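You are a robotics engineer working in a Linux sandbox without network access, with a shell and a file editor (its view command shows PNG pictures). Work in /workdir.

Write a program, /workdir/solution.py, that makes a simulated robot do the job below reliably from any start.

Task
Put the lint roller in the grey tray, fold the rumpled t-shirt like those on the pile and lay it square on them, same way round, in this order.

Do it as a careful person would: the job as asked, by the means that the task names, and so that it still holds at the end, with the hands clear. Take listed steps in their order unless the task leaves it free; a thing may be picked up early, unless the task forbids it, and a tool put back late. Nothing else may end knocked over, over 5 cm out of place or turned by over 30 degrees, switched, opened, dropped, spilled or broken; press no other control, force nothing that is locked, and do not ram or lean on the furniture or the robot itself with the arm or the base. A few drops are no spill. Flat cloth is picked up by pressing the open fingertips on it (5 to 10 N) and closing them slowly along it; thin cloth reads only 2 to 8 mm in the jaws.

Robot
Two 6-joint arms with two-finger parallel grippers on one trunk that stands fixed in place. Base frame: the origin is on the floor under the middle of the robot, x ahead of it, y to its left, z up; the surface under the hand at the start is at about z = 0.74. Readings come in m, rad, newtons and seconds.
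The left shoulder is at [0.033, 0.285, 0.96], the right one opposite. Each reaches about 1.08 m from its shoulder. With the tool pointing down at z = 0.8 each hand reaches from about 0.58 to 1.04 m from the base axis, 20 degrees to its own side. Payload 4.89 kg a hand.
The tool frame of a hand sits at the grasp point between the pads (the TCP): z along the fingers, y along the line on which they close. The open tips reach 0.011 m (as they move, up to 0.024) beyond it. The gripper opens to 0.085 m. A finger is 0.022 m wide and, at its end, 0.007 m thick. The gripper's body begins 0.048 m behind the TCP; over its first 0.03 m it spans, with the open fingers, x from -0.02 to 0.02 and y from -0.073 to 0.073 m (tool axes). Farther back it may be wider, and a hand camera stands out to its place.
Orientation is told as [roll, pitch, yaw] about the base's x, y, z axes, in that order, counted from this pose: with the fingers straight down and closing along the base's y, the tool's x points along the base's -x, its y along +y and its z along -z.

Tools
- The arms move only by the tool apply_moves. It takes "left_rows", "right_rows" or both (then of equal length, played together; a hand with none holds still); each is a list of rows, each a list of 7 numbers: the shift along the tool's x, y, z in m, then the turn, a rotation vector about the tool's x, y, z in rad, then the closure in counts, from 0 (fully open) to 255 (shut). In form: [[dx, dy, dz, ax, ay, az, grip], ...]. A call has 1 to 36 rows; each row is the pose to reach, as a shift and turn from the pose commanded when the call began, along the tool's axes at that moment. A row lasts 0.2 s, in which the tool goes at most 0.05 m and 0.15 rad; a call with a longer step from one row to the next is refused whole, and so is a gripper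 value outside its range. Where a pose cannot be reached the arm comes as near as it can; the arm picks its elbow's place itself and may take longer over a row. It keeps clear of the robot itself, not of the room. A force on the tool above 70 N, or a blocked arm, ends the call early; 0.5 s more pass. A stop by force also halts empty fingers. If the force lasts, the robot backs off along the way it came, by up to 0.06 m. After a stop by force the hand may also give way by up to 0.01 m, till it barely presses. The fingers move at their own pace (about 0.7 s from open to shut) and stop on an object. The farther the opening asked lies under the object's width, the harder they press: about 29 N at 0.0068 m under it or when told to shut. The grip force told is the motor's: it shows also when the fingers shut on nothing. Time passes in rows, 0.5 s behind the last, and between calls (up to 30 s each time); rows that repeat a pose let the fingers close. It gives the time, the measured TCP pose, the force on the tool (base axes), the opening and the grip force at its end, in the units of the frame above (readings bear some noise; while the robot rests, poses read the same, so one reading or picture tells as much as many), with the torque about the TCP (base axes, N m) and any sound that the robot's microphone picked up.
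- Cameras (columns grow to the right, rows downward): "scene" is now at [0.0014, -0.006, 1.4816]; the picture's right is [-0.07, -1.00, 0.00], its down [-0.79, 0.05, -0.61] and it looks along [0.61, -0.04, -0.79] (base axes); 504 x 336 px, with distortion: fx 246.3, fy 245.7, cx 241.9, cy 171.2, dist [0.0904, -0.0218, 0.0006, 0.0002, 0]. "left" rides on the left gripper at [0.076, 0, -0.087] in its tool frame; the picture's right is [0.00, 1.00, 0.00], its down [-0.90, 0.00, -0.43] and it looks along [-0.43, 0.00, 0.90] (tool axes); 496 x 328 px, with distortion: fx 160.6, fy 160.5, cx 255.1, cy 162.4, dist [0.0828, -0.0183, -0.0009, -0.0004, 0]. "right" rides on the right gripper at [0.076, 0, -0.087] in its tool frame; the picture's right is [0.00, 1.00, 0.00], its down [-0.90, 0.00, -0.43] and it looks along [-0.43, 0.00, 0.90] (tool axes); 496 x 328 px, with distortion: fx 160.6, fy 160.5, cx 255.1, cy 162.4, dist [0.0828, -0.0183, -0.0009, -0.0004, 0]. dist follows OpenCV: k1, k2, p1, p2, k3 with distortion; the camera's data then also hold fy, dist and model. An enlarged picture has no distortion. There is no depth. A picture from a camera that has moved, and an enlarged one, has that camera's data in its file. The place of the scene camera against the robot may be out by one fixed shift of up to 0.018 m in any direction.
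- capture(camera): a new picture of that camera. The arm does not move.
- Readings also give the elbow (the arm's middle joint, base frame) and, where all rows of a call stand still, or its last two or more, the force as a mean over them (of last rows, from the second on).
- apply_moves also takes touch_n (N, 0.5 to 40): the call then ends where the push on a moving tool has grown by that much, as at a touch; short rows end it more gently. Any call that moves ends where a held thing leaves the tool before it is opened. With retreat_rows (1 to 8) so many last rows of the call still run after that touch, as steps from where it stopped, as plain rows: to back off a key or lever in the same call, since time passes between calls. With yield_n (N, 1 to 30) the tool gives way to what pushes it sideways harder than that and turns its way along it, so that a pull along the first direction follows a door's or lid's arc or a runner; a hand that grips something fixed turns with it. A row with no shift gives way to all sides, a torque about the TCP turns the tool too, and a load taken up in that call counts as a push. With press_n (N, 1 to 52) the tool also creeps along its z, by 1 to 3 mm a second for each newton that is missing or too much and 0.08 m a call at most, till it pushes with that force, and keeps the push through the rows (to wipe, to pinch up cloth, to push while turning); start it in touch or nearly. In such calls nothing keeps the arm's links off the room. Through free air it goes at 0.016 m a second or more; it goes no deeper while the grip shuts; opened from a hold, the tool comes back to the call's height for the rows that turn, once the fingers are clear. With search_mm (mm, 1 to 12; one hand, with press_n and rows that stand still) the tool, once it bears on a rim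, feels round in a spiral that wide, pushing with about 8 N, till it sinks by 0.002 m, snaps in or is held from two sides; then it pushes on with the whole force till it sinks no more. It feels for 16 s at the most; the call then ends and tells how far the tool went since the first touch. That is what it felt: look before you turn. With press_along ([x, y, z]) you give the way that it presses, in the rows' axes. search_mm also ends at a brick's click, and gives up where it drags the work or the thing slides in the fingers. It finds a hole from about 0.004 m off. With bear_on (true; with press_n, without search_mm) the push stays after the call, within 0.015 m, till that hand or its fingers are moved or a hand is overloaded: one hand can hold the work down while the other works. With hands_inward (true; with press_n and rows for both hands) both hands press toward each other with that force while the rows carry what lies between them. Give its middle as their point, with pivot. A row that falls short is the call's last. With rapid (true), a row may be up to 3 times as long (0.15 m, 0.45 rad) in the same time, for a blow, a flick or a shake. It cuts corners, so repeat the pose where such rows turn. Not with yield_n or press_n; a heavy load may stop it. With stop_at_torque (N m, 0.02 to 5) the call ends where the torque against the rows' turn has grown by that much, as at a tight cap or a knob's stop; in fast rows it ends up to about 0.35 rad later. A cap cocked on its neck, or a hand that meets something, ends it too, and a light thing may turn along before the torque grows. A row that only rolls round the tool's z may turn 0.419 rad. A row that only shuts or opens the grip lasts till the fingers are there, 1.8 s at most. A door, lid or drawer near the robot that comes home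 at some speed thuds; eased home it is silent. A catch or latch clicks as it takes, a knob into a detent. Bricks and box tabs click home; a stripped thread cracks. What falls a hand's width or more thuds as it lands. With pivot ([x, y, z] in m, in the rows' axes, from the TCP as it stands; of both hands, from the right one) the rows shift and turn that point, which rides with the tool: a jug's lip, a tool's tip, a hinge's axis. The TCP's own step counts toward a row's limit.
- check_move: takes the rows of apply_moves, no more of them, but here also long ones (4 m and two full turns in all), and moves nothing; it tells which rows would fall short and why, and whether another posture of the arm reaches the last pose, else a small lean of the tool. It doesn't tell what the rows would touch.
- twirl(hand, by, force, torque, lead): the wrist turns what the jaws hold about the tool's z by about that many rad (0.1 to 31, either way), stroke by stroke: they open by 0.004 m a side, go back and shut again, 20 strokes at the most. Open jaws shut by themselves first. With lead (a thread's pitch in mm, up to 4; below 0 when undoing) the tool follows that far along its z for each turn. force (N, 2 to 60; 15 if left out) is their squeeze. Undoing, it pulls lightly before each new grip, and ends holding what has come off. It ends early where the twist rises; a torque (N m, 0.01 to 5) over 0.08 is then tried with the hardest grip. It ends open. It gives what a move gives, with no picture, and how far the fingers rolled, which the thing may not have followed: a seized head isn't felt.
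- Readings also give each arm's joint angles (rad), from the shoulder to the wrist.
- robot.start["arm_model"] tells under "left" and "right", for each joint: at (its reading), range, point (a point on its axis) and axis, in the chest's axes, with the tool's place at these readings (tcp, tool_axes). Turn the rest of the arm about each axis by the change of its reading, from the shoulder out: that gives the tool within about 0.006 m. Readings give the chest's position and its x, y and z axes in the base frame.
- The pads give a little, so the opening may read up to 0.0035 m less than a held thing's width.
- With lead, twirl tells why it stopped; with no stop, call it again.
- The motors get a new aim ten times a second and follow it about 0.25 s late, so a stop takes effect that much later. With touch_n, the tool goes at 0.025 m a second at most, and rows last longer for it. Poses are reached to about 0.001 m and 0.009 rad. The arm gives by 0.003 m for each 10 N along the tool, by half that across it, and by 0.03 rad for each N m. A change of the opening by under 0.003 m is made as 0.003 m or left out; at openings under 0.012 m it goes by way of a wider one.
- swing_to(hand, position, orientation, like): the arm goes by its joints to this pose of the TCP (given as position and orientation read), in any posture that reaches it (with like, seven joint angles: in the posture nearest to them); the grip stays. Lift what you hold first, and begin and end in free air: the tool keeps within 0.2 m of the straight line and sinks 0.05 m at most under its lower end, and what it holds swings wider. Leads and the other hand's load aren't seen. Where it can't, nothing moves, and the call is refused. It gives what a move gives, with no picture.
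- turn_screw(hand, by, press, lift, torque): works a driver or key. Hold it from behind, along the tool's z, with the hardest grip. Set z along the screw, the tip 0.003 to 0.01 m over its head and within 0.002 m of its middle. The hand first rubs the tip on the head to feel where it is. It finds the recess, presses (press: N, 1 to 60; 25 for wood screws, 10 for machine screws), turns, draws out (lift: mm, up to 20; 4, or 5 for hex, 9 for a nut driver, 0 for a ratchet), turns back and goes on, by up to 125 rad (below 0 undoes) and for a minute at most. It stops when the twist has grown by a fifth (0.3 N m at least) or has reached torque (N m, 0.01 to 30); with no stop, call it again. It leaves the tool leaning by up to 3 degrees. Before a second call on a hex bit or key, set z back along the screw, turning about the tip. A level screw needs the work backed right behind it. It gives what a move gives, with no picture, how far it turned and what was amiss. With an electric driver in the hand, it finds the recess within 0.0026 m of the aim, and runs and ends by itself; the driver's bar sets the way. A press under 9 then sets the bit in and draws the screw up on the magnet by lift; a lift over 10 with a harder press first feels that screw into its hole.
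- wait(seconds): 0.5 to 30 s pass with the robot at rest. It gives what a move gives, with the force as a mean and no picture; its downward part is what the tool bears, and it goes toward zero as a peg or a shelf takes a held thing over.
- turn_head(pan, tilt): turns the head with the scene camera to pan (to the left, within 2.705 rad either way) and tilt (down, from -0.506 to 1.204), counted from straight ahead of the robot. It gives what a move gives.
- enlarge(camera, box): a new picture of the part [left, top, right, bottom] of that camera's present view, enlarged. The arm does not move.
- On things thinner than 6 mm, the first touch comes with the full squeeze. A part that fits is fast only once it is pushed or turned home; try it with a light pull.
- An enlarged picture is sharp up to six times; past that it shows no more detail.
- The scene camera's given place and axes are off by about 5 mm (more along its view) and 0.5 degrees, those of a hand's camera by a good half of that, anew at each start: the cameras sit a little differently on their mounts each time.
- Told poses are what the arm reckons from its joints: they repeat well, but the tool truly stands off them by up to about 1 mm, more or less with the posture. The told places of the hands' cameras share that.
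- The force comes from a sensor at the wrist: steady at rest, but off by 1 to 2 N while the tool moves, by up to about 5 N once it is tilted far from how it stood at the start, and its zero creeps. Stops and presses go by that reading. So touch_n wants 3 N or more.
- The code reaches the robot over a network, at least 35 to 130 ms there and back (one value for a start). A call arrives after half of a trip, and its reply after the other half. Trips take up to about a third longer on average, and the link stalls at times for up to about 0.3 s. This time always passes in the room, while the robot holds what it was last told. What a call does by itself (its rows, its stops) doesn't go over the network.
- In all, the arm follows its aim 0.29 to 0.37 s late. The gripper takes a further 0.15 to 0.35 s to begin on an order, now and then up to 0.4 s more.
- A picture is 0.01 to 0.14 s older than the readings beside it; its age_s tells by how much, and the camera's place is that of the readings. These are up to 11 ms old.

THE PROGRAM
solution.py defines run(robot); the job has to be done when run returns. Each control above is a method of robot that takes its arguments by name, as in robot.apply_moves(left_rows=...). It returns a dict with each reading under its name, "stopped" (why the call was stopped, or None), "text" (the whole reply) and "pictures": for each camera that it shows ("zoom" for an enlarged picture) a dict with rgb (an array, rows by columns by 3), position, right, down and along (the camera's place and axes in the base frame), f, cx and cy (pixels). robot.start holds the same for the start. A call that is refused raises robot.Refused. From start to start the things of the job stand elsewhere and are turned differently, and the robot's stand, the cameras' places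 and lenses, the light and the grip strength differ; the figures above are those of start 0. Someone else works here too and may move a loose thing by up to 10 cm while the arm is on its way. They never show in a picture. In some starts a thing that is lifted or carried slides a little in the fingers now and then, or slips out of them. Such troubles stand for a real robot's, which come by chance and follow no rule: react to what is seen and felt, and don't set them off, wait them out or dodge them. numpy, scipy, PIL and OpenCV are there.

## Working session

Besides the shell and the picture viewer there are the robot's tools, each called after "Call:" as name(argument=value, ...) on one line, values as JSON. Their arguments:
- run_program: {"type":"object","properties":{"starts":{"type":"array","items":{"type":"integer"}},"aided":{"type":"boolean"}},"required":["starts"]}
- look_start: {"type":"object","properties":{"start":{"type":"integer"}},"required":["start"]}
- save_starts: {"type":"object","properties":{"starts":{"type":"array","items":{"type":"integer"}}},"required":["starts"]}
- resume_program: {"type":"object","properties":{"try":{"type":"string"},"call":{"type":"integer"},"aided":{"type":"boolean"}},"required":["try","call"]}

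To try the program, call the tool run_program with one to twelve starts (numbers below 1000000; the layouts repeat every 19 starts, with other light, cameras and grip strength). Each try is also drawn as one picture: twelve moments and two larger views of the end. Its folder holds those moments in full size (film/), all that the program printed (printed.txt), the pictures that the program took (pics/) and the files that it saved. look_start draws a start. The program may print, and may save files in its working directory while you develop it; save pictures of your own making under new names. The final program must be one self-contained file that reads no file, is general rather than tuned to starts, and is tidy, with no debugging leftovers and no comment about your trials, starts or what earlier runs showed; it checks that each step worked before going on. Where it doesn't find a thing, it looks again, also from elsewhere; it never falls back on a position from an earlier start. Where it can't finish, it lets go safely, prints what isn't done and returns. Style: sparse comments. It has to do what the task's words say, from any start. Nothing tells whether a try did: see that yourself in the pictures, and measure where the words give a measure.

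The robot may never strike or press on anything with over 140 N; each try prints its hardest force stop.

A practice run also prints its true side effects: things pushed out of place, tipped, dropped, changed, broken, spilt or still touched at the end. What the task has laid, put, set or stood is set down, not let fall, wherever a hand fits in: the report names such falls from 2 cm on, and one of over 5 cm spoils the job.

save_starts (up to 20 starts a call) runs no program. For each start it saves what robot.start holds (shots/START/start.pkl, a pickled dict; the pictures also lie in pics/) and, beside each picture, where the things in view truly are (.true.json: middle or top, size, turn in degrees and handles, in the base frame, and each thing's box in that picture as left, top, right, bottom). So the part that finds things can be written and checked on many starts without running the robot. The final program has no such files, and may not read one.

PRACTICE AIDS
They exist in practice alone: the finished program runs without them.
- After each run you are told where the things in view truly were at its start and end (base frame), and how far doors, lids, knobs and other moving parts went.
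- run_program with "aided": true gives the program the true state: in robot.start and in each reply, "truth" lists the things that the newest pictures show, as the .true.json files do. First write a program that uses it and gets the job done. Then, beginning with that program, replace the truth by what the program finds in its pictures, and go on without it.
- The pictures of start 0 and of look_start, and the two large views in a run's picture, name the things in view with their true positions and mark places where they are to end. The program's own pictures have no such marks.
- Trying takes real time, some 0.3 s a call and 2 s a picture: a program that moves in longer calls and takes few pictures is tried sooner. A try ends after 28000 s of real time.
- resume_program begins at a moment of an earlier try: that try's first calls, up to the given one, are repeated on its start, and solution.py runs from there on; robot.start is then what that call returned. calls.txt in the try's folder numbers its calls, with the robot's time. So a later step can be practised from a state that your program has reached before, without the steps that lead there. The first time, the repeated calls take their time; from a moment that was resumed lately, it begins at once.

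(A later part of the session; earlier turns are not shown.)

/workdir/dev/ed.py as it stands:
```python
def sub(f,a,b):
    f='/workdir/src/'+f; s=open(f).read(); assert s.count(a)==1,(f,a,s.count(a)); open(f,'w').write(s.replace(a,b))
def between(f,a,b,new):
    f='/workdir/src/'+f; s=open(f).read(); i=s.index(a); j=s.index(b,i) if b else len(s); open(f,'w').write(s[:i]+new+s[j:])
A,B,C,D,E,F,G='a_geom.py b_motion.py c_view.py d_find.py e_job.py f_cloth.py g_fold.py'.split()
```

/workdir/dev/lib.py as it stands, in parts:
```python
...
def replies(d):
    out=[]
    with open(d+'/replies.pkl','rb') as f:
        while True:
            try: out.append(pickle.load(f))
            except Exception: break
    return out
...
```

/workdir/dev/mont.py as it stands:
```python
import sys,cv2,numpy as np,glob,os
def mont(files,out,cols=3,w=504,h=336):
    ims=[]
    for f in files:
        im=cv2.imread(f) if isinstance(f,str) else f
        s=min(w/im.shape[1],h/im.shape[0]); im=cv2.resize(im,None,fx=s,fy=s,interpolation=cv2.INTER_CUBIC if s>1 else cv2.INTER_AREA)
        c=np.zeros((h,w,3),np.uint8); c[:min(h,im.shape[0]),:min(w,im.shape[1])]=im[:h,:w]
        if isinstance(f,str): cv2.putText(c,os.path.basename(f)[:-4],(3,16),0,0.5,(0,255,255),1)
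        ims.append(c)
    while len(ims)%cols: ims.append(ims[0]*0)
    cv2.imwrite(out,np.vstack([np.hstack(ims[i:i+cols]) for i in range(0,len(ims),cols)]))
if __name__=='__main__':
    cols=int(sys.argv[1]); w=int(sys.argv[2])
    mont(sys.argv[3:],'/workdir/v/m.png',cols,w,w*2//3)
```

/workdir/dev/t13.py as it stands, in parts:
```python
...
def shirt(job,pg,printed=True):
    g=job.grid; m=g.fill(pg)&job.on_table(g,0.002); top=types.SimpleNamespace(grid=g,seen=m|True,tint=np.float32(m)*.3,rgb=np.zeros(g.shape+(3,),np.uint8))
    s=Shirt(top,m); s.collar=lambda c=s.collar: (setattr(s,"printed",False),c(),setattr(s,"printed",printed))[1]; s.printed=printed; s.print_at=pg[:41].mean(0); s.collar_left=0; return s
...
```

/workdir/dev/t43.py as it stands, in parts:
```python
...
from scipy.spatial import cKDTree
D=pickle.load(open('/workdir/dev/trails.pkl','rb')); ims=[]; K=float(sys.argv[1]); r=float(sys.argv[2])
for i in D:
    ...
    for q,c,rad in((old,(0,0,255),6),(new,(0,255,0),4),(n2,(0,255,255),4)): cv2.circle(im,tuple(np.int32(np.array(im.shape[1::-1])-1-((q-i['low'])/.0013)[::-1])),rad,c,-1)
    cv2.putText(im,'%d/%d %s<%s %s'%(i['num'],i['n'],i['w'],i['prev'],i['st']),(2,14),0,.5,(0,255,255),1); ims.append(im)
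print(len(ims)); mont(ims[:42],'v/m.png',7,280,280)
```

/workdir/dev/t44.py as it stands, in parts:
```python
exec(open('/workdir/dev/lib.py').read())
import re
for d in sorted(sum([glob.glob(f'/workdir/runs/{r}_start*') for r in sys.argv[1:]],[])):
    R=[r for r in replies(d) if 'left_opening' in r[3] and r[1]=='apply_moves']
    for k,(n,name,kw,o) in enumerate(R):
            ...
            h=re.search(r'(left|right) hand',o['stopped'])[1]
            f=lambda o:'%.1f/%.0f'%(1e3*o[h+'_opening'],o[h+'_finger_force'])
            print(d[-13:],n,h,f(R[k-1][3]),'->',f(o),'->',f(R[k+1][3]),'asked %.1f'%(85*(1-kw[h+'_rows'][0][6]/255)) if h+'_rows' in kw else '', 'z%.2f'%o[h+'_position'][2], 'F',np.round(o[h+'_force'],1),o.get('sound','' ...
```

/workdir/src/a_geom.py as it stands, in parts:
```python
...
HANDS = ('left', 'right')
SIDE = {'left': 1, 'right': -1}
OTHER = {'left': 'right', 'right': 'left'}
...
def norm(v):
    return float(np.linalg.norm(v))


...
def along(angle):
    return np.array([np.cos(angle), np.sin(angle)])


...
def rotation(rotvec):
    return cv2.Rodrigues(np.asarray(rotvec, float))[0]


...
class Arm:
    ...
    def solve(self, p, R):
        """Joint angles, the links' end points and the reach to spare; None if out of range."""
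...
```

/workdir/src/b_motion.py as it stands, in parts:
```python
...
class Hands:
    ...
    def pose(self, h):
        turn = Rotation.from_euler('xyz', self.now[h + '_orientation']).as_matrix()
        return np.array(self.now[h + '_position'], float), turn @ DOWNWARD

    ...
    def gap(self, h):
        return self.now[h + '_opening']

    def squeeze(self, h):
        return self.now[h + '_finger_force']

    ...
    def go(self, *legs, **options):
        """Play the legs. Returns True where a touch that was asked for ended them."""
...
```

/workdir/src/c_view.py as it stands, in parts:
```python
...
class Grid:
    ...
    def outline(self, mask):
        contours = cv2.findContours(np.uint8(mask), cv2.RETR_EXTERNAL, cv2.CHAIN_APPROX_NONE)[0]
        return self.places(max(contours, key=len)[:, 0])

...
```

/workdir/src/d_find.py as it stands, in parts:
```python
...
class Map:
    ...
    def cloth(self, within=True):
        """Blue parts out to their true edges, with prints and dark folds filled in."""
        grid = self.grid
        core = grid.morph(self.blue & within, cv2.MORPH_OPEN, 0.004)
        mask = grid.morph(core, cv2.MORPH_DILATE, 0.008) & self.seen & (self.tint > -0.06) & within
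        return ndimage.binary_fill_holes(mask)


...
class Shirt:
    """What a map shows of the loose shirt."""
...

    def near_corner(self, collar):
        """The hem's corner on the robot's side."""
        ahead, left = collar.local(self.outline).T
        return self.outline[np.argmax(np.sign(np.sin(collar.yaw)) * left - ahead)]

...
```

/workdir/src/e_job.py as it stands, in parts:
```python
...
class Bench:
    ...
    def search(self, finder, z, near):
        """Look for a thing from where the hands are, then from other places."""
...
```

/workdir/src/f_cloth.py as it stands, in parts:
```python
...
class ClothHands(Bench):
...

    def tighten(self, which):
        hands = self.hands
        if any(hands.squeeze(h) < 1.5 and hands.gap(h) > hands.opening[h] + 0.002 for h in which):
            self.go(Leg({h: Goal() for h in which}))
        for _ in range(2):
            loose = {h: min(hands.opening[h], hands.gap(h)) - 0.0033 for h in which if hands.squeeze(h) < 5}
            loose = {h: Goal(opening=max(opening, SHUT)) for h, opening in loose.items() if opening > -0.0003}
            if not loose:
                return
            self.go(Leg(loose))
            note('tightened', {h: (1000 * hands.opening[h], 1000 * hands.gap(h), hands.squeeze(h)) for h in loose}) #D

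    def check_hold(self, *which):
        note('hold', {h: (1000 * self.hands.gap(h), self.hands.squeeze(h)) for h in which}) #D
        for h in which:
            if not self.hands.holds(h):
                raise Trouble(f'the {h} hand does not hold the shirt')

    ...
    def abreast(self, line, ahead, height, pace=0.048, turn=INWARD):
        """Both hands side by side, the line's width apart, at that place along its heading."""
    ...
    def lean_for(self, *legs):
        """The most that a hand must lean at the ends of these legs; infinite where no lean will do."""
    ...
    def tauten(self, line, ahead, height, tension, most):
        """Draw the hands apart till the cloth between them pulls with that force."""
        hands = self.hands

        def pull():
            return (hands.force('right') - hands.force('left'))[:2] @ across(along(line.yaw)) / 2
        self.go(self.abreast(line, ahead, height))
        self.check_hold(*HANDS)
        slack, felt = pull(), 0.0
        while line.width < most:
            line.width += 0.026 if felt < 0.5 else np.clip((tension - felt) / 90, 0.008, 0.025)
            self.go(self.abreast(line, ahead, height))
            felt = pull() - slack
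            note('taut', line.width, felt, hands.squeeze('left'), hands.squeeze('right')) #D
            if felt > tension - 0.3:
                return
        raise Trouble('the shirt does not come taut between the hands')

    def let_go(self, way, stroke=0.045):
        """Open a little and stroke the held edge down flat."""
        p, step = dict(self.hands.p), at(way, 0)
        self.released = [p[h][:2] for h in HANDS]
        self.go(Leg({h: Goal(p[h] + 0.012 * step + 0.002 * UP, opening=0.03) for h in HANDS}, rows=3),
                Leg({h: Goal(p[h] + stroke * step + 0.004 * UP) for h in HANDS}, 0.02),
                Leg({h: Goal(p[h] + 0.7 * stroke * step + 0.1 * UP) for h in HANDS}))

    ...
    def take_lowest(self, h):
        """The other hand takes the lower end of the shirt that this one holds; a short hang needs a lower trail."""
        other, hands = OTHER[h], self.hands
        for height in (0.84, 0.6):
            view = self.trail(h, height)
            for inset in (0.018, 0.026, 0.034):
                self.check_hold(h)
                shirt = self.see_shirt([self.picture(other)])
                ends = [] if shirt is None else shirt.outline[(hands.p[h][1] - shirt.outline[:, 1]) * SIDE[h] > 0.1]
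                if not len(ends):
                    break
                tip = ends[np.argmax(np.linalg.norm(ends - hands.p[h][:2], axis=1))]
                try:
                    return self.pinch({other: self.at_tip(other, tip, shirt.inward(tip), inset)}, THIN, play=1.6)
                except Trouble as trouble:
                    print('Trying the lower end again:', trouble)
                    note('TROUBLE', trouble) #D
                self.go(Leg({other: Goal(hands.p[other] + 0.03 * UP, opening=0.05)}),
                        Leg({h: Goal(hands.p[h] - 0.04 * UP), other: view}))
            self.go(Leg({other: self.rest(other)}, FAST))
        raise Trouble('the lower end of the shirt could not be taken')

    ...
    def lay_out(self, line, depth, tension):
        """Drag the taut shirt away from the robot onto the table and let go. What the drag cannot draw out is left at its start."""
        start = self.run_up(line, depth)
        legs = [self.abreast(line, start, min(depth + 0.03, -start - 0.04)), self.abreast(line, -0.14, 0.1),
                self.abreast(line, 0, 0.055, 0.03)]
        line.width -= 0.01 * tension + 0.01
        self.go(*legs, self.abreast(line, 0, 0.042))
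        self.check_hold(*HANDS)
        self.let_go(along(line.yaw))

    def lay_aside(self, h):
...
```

View /workdir/runs/024_start1027/film.png

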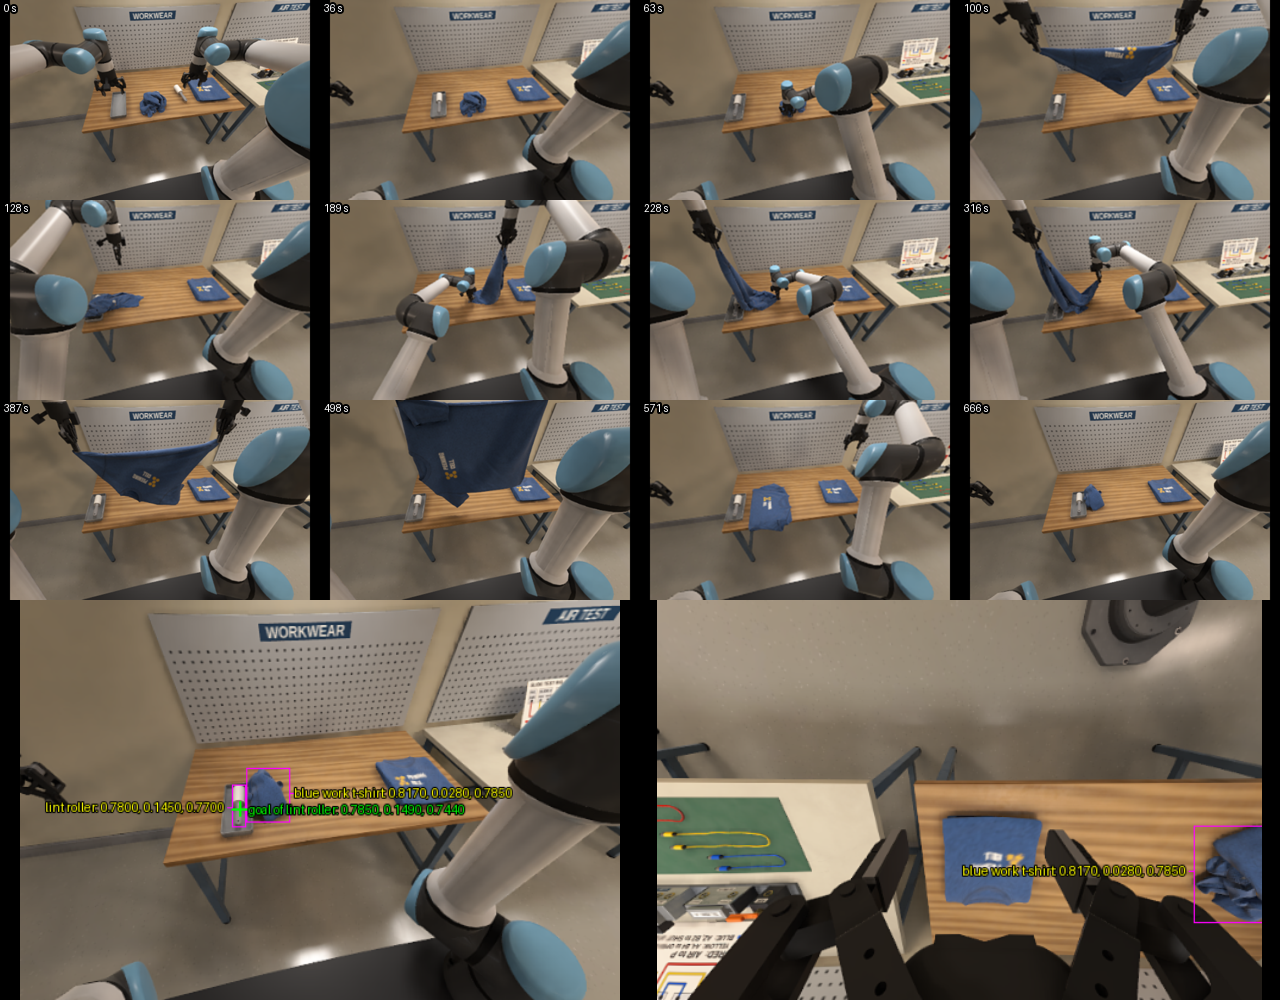

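```bash
cd /workdir; cat > /tmp/a.py <<'E'
exec(open('/workdir/dev/lib.py').read())
out=[]
for d in sorted(glob.glob('runs/02[34]_start*')):
    R=replies(d); H=Hands(types.SimpleNamespace(start=R[0][3])); prev=R[0][3]; low=(9,)
    for n,name,kw,o in R[1:]:
        if name!='apply_moves': continue
        H.now=prev
        for h in HANDS:
            if h+'_rows' not in kw: continue
            p,Rm=H.pose(h)
            for k,row in enumerate(kw[h+'_rows']):
                q=p+Rm@row[:3]
                if q[2]>.9: continue
                RR=Rm@rotation(row[3:6]); s=H.arm[h].solve(q,RR)
                if s and s[1][3,2]<low[0]: low=(round(s[1][3,2],3),n,h,k,np.round(s[1][3,:2],2),np.round(q,3),round(np.arccos(-RR[2,2]),2),'leant' in o['text'])
        prev=o
    print(d[-13:],int(d[-4:])%19,*low)
E
python3 /tmp/a.py
```

```text
023_start1008 1 0.851 168 left 5 [0.84 0.38] [1.084 0.204 0.783] 0.92 False
023_start1009 2 0.881 176 right 5 [ 0.82 -0.21] [1.007 0.016 0.783] 0.8 False
023_start1010 3 0.962 27 right 0 [ 0.65 -0.4 ] [ 0.82  -0.249  0.768] 0.35 False
023_start1011 4 1.001 352 left 0 [0.53 0.23] [0.575 0.068 0.759] 0.0 False
023_start1012 5 0.96 229 right 4 [ 0.84 -0.51] [ 1.007 -0.46   0.762] 0.38 False
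023_start1013 6 1.0 222 left 0 [0.69 0.5 ] [0.811 0.378 0.759] 0.0 False
023_start1014 7 0.981 73 right 0 [ 0.85 -0.39] [ 0.979 -0.31   0.762] 0.27 False
023_start1015 8 0.987 109 right 0 [ 0.81 -0.17] [ 0.898 -0.019  0.762] 0.16 False
023_start1016 9 0.86 348 right 5 [ 0.79 -0.14] [0.964 0.102 0.782] 0.88 False
023_start1017 10 0.949 305 left 4 [0.79 0.13] [ 0.92  -0.031  0.762] 0.39 False
023_start1018 11 0.893 269 left 0 [0.77 0.08] [ 0.934 -0.085  0.763] 0.67 False
023_start1019 12 0.921 250 left 0 [0.78 0.1 ] [ 0.934 -0.06   0.762] 0.54 False
024_start1020 13 0.945 140 right 4 [ 0.84 -0.52] [ 1.063 -0.398  0.784] 0.52 False
024_start1021 14 0.839 161 left 4 [0.78 0.13] [ 0.983 -0.029  0.761] 0.88 False
024_start1022 15 0.899 127 right 4 [ 0.86 -0.33] [ 1.076 -0.148  0.782] 0.72 False
024_start1023 16 0.985 136 right 4 [ 0.8  -0.15] [0.883 0.012 0.759] 0.14 False
024_start1024 17 0.974 94 right 0 [ 0.85 -0.49] [ 0.999 -0.411  0.762] 0.28 False
024_start1025 18 0.937 165 right 4 [ 0.84 -0.43] [ 1.059 -0.286  0.783] 0.56 False
024_start1026 0 0.985 166 left 4 [0.84 0.34] [0.993 0.176 0.786] 0.32 False
024_start1027 1 0.83 260 left 5 [0.83 0.31] [1.06  0.104 0.782] 1.0 True
024_start1028 2 0.928 216 right 4 [ 0.81 -0.16] [0.959 0.063 0.784] 0.6 False
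024_start1030 4 0.951 169 left 0 [0.79 0.14] [ 0.923 -0.016  0.762] 0.38 False
024_start1032 6 0.995 293 right 14 [ 0.34 -0.42] [ 0.442 -0.282  0.753] 0.0 False
024_start1035 9 0.877 301 right 4 [ 0.81 -0.13] [0.978 0.101 0.781] 0.8 False/tmp/a.py:15: RuntimeWarning: invalid value encountered in arccos
  if s and s[1][3,2]<low[0]: low=(round(s[1][3,2],3),n,h,k,np.round(s[1][3,:2],2),np.round(q,3),round(np.arccos(-RR[2,2]),2),'leant' in o['text'])
```

```bash
cd /workdir; cat > dev/t45.py <<'E'
import re,glob,sys,collections,numpy as np
rows=[]
for d in sorted(sum([glob.glob(f'/workdir/runs/{r}_start*') for r in sys.argv[1:]],[])):
    kind='first'; T=[0,0]; cur={}; side=0
    for l in open(d+'/log.txt'):
        m=re.match(r'(\d+) apply(\d+) r\d+ t([\d.]+)',l)
        if m: T=[T[1],float(m[3])]; nr=int(m[2]); n=int(m[1])
        if l.startswith('# state'):
            kind='first'; cur={}; m=re.match(r'# state \[\[\S+ \S+ (\S+)',l); side=m and np.sign(float(m[1]))
        if l.startswith('# hang'): kind='low'
        if l.startswith('# turn'): kind='turn'
        if l.startswith('# halve '): kind='halve'
        if l.startswith('# goal'): kind='fold'
        if l.startswith('# pinch'):
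            for h,x,y,push,raised,g,f,end in re.findall(r'(left|right):\[\[(\S+) ([^\]]*)\] (\S+) (\S+) (\S+) (\S+) ([^\]]*)\]',l):
                k=kind if kind!='turn' else 'turnS' if (h=='left')==(side>0) else 'turnH'
                cur[h]=dict(run=d[-13:],n=n,kind=k,h=h,push=float(push),raised=float(raised),g=float(g),f=float(f),end=float(end),dt=T[1]-T[0]-.2*nr,slip=0,x=float(x),y=float(y)); rows.append(cur[h])
        if l.startswith('# TROUBLE') and ('left the tool' in l or 'does not hold' in l):
            h=re.search(r'(left|right) hand',l)[1]
            if h in cur: cur[h]['slip']=1; del cur[h]
for k in ('first','low','turnS','turnH','halve','fold'):
    for name,sel in(('thin hi',lambda r:r['f']>20 and r['g']<3.9),('thick hi',lambda r:r['f']>20 and r['g']>=3.9),('thin lo',lambda r:r['f']<=20 and r['g']<3.9),('lo',lambda r:r['f']<=20 and r['g']>=3.9)):
        R=[r for r in rows if r['kind']==k and sel(r)]
        if R: print(k,name,len(R),'slips',sum(r['slip'] for r in R),*['%s %.1f'%(q,np.mean([r[q] for r in R])) for q in('push','raised','end','dt','g')])
print([ (r['run'][-4:],r['h'][0],r['g'],r['f'],r['slip']) for r in rows if r['kind'] in('halve','low') and r['f']>20 and r['g']<3.9])
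by=collections.defaultdict(list)
for r in rows: by[r['run'],r['h']].append(r['f']>20 and r['g']<3.9)
print(sorted([(round(np.mean(v),2),len(v)) for v in by.values()]))
E
python3 dev/t45.py 023 024
```

```text
first thin hi 1 slips 1 push 5.9 raised -0.6 end 0.4 dt 2.3 g 3.6
first thick hi 6 slips 1 push 5.8 raised 5.0 end 0.7 dt 1.8 g 6.1
first thin lo 3 slips 0 push 5.5 raised -0.6 end 0.2 dt 1.5 g 3.4
first lo 52 slips 4 push 5.8 raised 0.3 end 0.3 dt 2.1 g 5.4
low thin hi 14 slips 9 push 6.0 raised -1.8 end 0.1 dt 2.2 g 3.5
low thick hi 13 slips 1 push 7.5 raised -0.2 end 0.9 dt 1.7 g 6.0
low thin lo 7 slips 0 push 7.1 raised -1.4 end 0.8 dt 2.0 g 3.5
low lo 109 slips 3 push 6.2 raised -1.5 end 0.5 dt 2.1 g 5.1
turnS thin hi 9 slips 1 push 8.1 raised -0.5 end 0.3 dt 4.1 g 3.4
turnS thin lo 1 slips 0 push 9.0 raised -1.1 end 2.0 dt 2.6 g 3.6
turnS lo 55 slips 3 push 7.1 raised -0.9 end 0.4 dt 3.0 g 4.9
turnH thin hi 2 slips 1 push 6.7 raised -2.2 end -0.3 dt 2.8 g 3.4
turnH thick hi 1 slips 0 push 9.6 raised 0.6 end 2.5 dt 2.5 g 6.6
turnH thin lo 22 slips 0 push 6.1 raised -2.5 end 0.2 dt 3.4 g 3.4
turnH lo 39 slips 1 push 6.3 raised -1.9 end 0.3 dt 3.1 g 4.9
halve thin hi 13 slips 5 push 6.5 raised -2.0 end 0.6 dt 3.6 g 3.4
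halve thin lo 2 slips 1 push 7.2 raised -1.0 end 0.6 dt 4.7 g 3.6
halve lo 29 slips 0 push 6.4 raised -1.5 end 0.7 dt 3.6 g 5.2
fold thick hi 1 slips 1 push 5.4 raised 0.5 end 0.9 dt 2.0 g 6.1
fold lo 29 slips 1 push 6.6 raised 0.6 end 1.8 dt 2.4 g 7.8
[('1009', 'l', 3.6, 26.0, 0), ('1011', 'l', 3.7, 31.8, 1), ('1011', 'l', 3.1, 24.4, 0), ('1012', 'l', 3.5, 38.4, 0), ('1012', 'l', 3.5, 37.7, 0), ('1012', 'r', 3.1, 37.8, 1), ('1012', 'r', 3.1, 37.5, 1), ('1014', 'l', 3.4, 27.1, 0), ('1015', 'l', 3.5, 43.9, 0), ('1017', 'l', 3.6, 42.9, 1), ('1017', 'l', 3.6, 43.2, 0), ('1017', 'r', 3.6, 43.2, 0), ('1018', 'r', 3.5, 41.6, 0), ('1019', 'r', 3.6, 33.4, 1), ('1019', 'l', 3.6, 34.1, 0), ('1019', 'r', 3.2, 33.9, 0), ('1020', 'r', 3.6, 27.5, 1), ('1021', 'r', 3.6, 24.1, 0), ('1022', 'r', 3.6, 33.8, 1), ('1023', 'l', 3.6, 24.4, 0), ('1025', 'r', 3.0, 21.2, 1), ('1027', 'l', 3.6, 40.9, 1), ('1027', 'l', 3.6, 40.9, 1), ('1032', 'r', 3.2, 28.3, 1), ('1032', 'r', 3.5, 26.1, 1), ('1035', 'r', 3.6, 39.4, 1), ('1035', 'r', 3.6, 40.1, 1)]
[(np.float64(0.0), 5), (np.float64(0.0), 5), (np.float64(0.0), 5), (np.float64(0.0), 6), (np.float64(0.0), 6), (np.float64(0.0), 6), (np.float64(0.0), 6), (np.float64(0.0), 7), (np.float64(0.0), 7), (np.float64(0.0), 8), (np.float64(0.0), 8), (np.float64(0.0), 8), (np.float64(0.0), 8), (np.float64(0.0), 8), (np.float64(0.0), 8), (np.float64(0.0), 9), (np.float64(0.0), 10), (np.float64(0.0), 10), (np.float64(0.0), 10), (np.float64(0.0), 12), (np.float64(0.0), 12), (np.float64(0.0), 12), (np.float64(0.08), 13), (np.float64(0.09), 11), (np.float64(0.1), 10), (np.float64(0.11), 9), (np.float64(0.11), 9), (np.float64(0.11), 9), (np.float64(0.12), 8), (np.float64(0.12), 8), (np.float64(0.14), 7), (np.float64(0.14), 7), (np.float64(0.15), 13), (np.float64(0.17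), 6), (np.float64(0.17), 12), (np.float64(0.17), 12), (np.float64(0.18), 11), (np.float64(0.2), 5), (np.float64(0.2), 5), (np.float64(0.2), 5), (np.float64(0.2), 5), (np.float64(0.2), 10), (np.float64(0.2), 10), (np.float64(0.2), 10), (np.float64(0.25), 8), (np.float64(0.25), 8), (np.float64(0.25), 12), (np.float64(0.33), 9)]
```

```bash
cd /workdir; cat > dev/t46.py <<'E'
exec(open('/workdir/dev/lib.py').read())
import collections
seqs=[]
for d in sorted(sum([glob.glob(f'/workdir/runs/{r}_start*') for r in sys.argv[1:]],[])):
    R=[r for r in replies(d) if 'left_opening' in r[3] and r[1]=='apply_moves']
    for h in HANDS:
        cur=None; ask=85
        for n,name,kw,o in R:
            if h+'_rows' in kw: ask=85*(1-kw[h+'_rows'][-1][6]/255)
            if ask<8 and not (cur is None and ask<.05):
                if cur is None: cur=[d[-4:],h[0],n,[],0]; seqs.append(cur)
                v=(round(ask,1),round(1e3*o[h+'_opening'],1),round(o[h+'_finger_force']))
                if not cur[3] or v[0]!=cur[3][-1][0] or abs(v[1]-cur[3][-1][1])>.5 or abs(v[2]-cur[3][-1][2])>4: cur[3].append(v)
                if o.get('stopped') and 'left the tool' in o['stopped'] and h+' hand' in o['stopped']: cur[4]=1
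            else: cur=None
pickle.dump(seqs,open('/tmp/seqs.pkl','wb'))
f=lambda s:' '.join('%g:%g/%d'%v for v in s[3][:6])+(' SLIP' if s[4] else '')
print('HI'); 
for s in seqs:
    if s[3][0][2]>20: print(' ',s[0],s[1],f(s))
print('TIGHT')
for s in [s for s in seqs if s[3][0][2]<=20 and len({v[0] for v in s[3]})>1][:45]: print(' ',s[0],s[1],f(s))
E
python3 dev/t46.py 023 024
```

```text
HI
  1008 l 3.4:3.3/36 3.4:2.6/0 SLIP
  1008 l 3.4:4.3/32 3.4:5.3/10
  1008 r 3.4:3.6/37
  1008 r 3.4:3.3/37
  1009 l 3.4:3.6/26
  1010 l 3.4:7.3/25
  1010 l 3.4:6.8/26
  1010 l 3.4:6.8/27
  1010 l 3.4:7.9/24
  1010 l 3.4:3.5/35
  1010 r 3.4:3.5/34
  1011 l 3.4:5.9/32
  1011 l 3.4:3.7/32 3.4:2.8/0 SLIP
  1011 l 3.4:3.1/24
  1012 l 3.4:3.5/38
  1012 l 3.4:3.5/38
  1012 l 3.4:3.5/38
  1012 r 3.4:6.6/28 3.4:5.9/24 3.4:5.9/12
  1012 r 3.4:3.1/38 3.4:3.1/0 SLIP
  1012 r 3.4:3.1/38 3.4:2.3/0 SLIP
  1013 l 3.4:3.1/23
  1013 l 3.4:3.1/41 3.4:3.1/0 SLIP
  1014 l 3.4:3.4/27
  1015 l 3.4:3.5/44
  1016 l 3.4:5.2/26 3.4:5.7/9
  1017 l 3.4:3.6/43 3.4:2.7/0 SLIP
  1017 l 3.4:6/34
  1017 l 3.4:3.6/43
  1017 r 3.4:3.6/42
  1017 r 3.4:3.6/43
  1018 r 3.4:3.5/42
  1019 l 3.4:3.6/34
  1019 r 3.4:3.6/33 3.4:3.2/0 SLIP
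  1019 r 3.4:6/26 3.4:6.4/15
  1019 r 3.4:3.2/34 3.4:4/6
  1020 l 3.4:3.6/41
  1020 r 3.8:4.3/29 3.8:5.3/7 3.8:4.3/3
  1020 r 3.4:3.6/28 3.4:3.1/40 3.4:2.9/0 SLIP
  1021 r 3.4:3.6/24
  1022 r 3.4:3.6/34 3.4:3.2/0 SLIP
  1022 r 3.4:4.3/27 3.4:5/10 3.4:4.3/6 3.4:11.2/1 SLIP
  1023 l 3.4:3.6/24
  1024 r 3.8:5.5/26 3.8:6/11 3.8:5.3/9 3.8:4.7/4
  1025 r 3.4:3/21 3.4:4.2/5 SLIP
  1026 l 7:6.1/28 7:8.2/0 SLIP
  1026 l 3.8:6.8/25 3.8:6.1/12 3.8:5.4/9 3.8:4.1/0 SLIP
  1026 r 3.4:6.1/30 3.4:6.5/17
  1027 l 3.8:3.6/41 3.8:2.8/3
  1027 l 3.4:3.6/41 3.4:3.1/0 SLIP
  1027 l 3.4:3.6/41 3.4:11.2/1 SLIP
  1030 r 3.8:5.9/21 3.8:6.5/13 3.8:5.9/12
  1030 r 3.4:3.6/31
  1032 l 3.4:6.1/21 3.4:6.4/9
  1032 r 3.4:3.2/28 3.4:2.9/0 SLIP
  1032 r 3.4:3.5/26 3.4:2.9/0 SLIP
  1035 l 3.8:5.9/32 3.8:6.8/15
  1035 r 3.4:3.6/39 3.4:2.9/0 SLIP
  1035 r 3.4:3.6/40 3.4:3.2/0 SLIP
TIGHT
  1008 l 3.4:3.6/2 0.1:2.3/37
  1008 l 3.4:3.6/1 0.1:2.3/37
  1008 l 3.4:4.3/4 0.1:4.3/4 0.1:3.3/37 0.1:2.6/37
  1008 l 3.4:5/5 0.1:5/4 0.1:4.3/4
  1008 r 3.4:3.3/5 0:3.3/4 0:2.6/4 0:2/37
  1009 l 3.4:4.4/6 0.1:4.4/4
  1009 l 3.4:4.8/4 0.1:4.8/4
  1009 r 3.4:4.4/5 0.1:3.6/26
  1009 r 3.4:4.8/4 0.1:4.8/4
  1009 r 3.4:5.2/4 0.1:5.2/4 0.1:0/21 SLIP
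  1010 l 4.5:4/3 0.7:4/4 0.7:3.3/34 0.7:2.4/35
  1010 l 3.4:4/5 0.1:4/4
  1010 r 4.5:5.3/6 1.2:4.8/4 1.2:3.3/35
  1010 r 4.5:5.5/5 1.2:5.5/4
  1010 r 4.5:4.4/2 1.1:3.3/35
  1010 r 3.4:4.8/5 0.1:4.8/5
  1010 r 3.4:4.4/5 0.1:3.5/35
  1010 r 7:7.9/5 3.7:6.4/22
  1011 r 4.5:3.1/3 0:2.5/41
  1011 r 4.5:4/4 0.7:4/4 0.7:2.8/41
  1011 r 4.5:3.7/5 0.4:3.7/4 0.4:2.5/41 0.4:1.9/42
  1012 l 3.4:4.3/6 0.1:3.9/5 0.1:0/31 SLIP
  1012 l 3.4:5.5/6 3.4:4.7/4 0.1:4.7/4 0.1:3.1/37
  1012 r 3.4:5.1/6 0.1:4.7/5
  1012 r 3.4:4.3/5 0.1:4.3/5
  1012 r 3.4:3.5/1 0.1:2.3/38
  1012 r 3.4:3.9/4 0.1:2.7/38 0.1:2/38
  1012 r 3.4:4.3/2 0.1:2.7/38
  1013 l 3.4:4.4/5 0.1:4.4/5 0.1:3.9/4 0.1:4.4/4 0.1:3.9/5 0.1:4.4/4
  1013 l 3.4:3.6/3 0.1:2.9/41
  1013 l 3.4:8.1/0 0.1:4.4/7
  1013 r 4.5:5.7/4 1.2:5.7/5 1.2:3.6/41
  1013 r 3.4:3.9/4 0.1:2.9/41 0.1:2.3/40 0.1:2.9/41
  1013 r 3.4:4.4/5 0.1:3.1/41
  1013 r 3.4:4.4/4 0.1:4.4/4 0.1:3.1/40
  1013 r 3.4:4.4/5 0.1:4.4/5
  1014 l 3.4:4.9/3 0.1:4.9/3 0.1:3/27
  1014 l 3.4:4.6/4 0.1:4.6/4
  1014 l 7:8.4/6 3.7:6.5/18 3.7:6.5/9
  1014 r 4.5:6.1/5 1.2:6.1/5 1.2:5.3/3
  1014 r 3.4:4.6/5 0.1:4.6/4
  1014 r 3.4:3.4/4 0.1:3.4/4
  1014 r 3.4:4.9/3 0.1:3.4/27
  1014 r 7:8.7/4 3.7:6.1/13 3.7:6.5/6
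  1015 l 3.4:4.3/4 0.1:3.2/44
```

```bash
cd /workdir; python3 - <<'E'
exec(open('/workdir/dev/ed.py').read())
sub(F,'''    def tighten(self, which):
        hands = self.hands
''','''    def tighten(self, which, least=5):
        """Close further where the jaws press too little, or stand at the asked opening and so cannot follow the cloth."""
        hands = self.hands
''')
sub(F,'''            loose = {h: min(hands.opening[h], hands.gap(h)) - 0.0033 for h in which if hands.squeeze(h) < 5}
''','''            loose = {h: min(hands.opening[h], hands.gap(h)) - 0.0033 for h in which
                     if hands.squeeze(h) < least or hands.gap(h) < hands.opening[h] + 0.0006}
''')
sub(F,'''        self.go(self.abreast(line, ahead, height))
        self.check_hold(*HANDS)
        slack''','''        self.go(self.abreast(line, ahead, height))
        self.check_hold(*HANDS)
        self.tighten(HANDS, 2.5)
        slack''')
sub(F,'''                ends = [] if shirt is None else shirt.outline[(hands.p[h][1] - shirt.outline[:, 1]) * SIDE[h] > 0.1]
                if not len(ends):
                    break
                tip = ends[np.argmax(np.linalg.norm(ends - hands.p[h][:2], axis=1))]
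''','''                tip = shirt and shirt.trailing_tip(hands.p[h][1], SIDE[h])
                if tip is None:
                    break
''')
sub(F,'''        self.let_go(along(line.yaw))
''','''        forearms_high = self.lean_for(self.abreast(line, 0.045, 0.045)) < 0.7
        self.let_go(along(line.yaw), 0.045 if forearms_high else 0.025)
''')
sub(D,'''    def near_corner(self, collar):''','''    def trailing_tip(self, y, side):
        """The last and sharpest corner of cloth that a hand at y has dragged toward that side; None if too little trails."""
        ends = self.outline[(y - self.outline[:, 1]) * side > 0.1]
        if not len(ends):
            return None
        ahead = self.points[:, 1] * side - min(ends[:, 1] * side)
        middle = self.points[ahead < 0.2].mean(0)
        fullness = np.array([np.sum(np.linalg.norm(self.points - end, axis=1) < 0.035) for end in ends]) * self.grid.cell ** 2
        return ends[np.argmax(np.linalg.norm(ends - middle - (0, 0.65 * side), axis=1) - 42 * fullness)]

    def near_corner(self, collar):''')
E
cat > dev/t47.py <<'E'
exec(open('/workdir/dev/lib.py').read())
from scipy.spatial import cKDTree
D=pickle.load(open('/workdir/dev/trails.pkl','rb')); ims=[]; T=[]
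for i in D:
    h=OTHER[i['h']]; hp=i['hand']; o=i['outline']; ends=o[(hp[1]-o[:,1])*SIDE[h]>.1]
    old=ends[np.argmax(np.linalg.norm(ends-hp[:2],axis=1))]
    s=Shirt.__new__(Shirt); s.outline=o; s.points=i['points'].astype(float); s.grid=types.SimpleNamespace(cell=.003)
    t=time.process_time(); new=s.trailing_tip(hp[1],SIDE[h]); T.append(time.process_time()-t)
    if norm(new-old)<.012: continue
    im=cv2.imdecode(i['im'],1)
    for q,c,rad in((old,(0,0,255),5),(new,(0,255,255),4)): cv2.circle(im,tuple(np.int32(np.array(im.shape[1::-1])-1-((q-i['low'])/.0013)[::-1])),rad,c,-1)
    cv2.putText(im,'%d/%d %s<%s %s'%(i['num'],i['n'],i['w'],i['prev'],i['st']),(2,14),0,.5,(0,255,255),1); ims.append(im)
print(len(ims),max(T)); mont(ims[:48],'v/m.png',8,245,245)
E
python3 dev/t47.py
```

```text
42 0.09213133200000012
```

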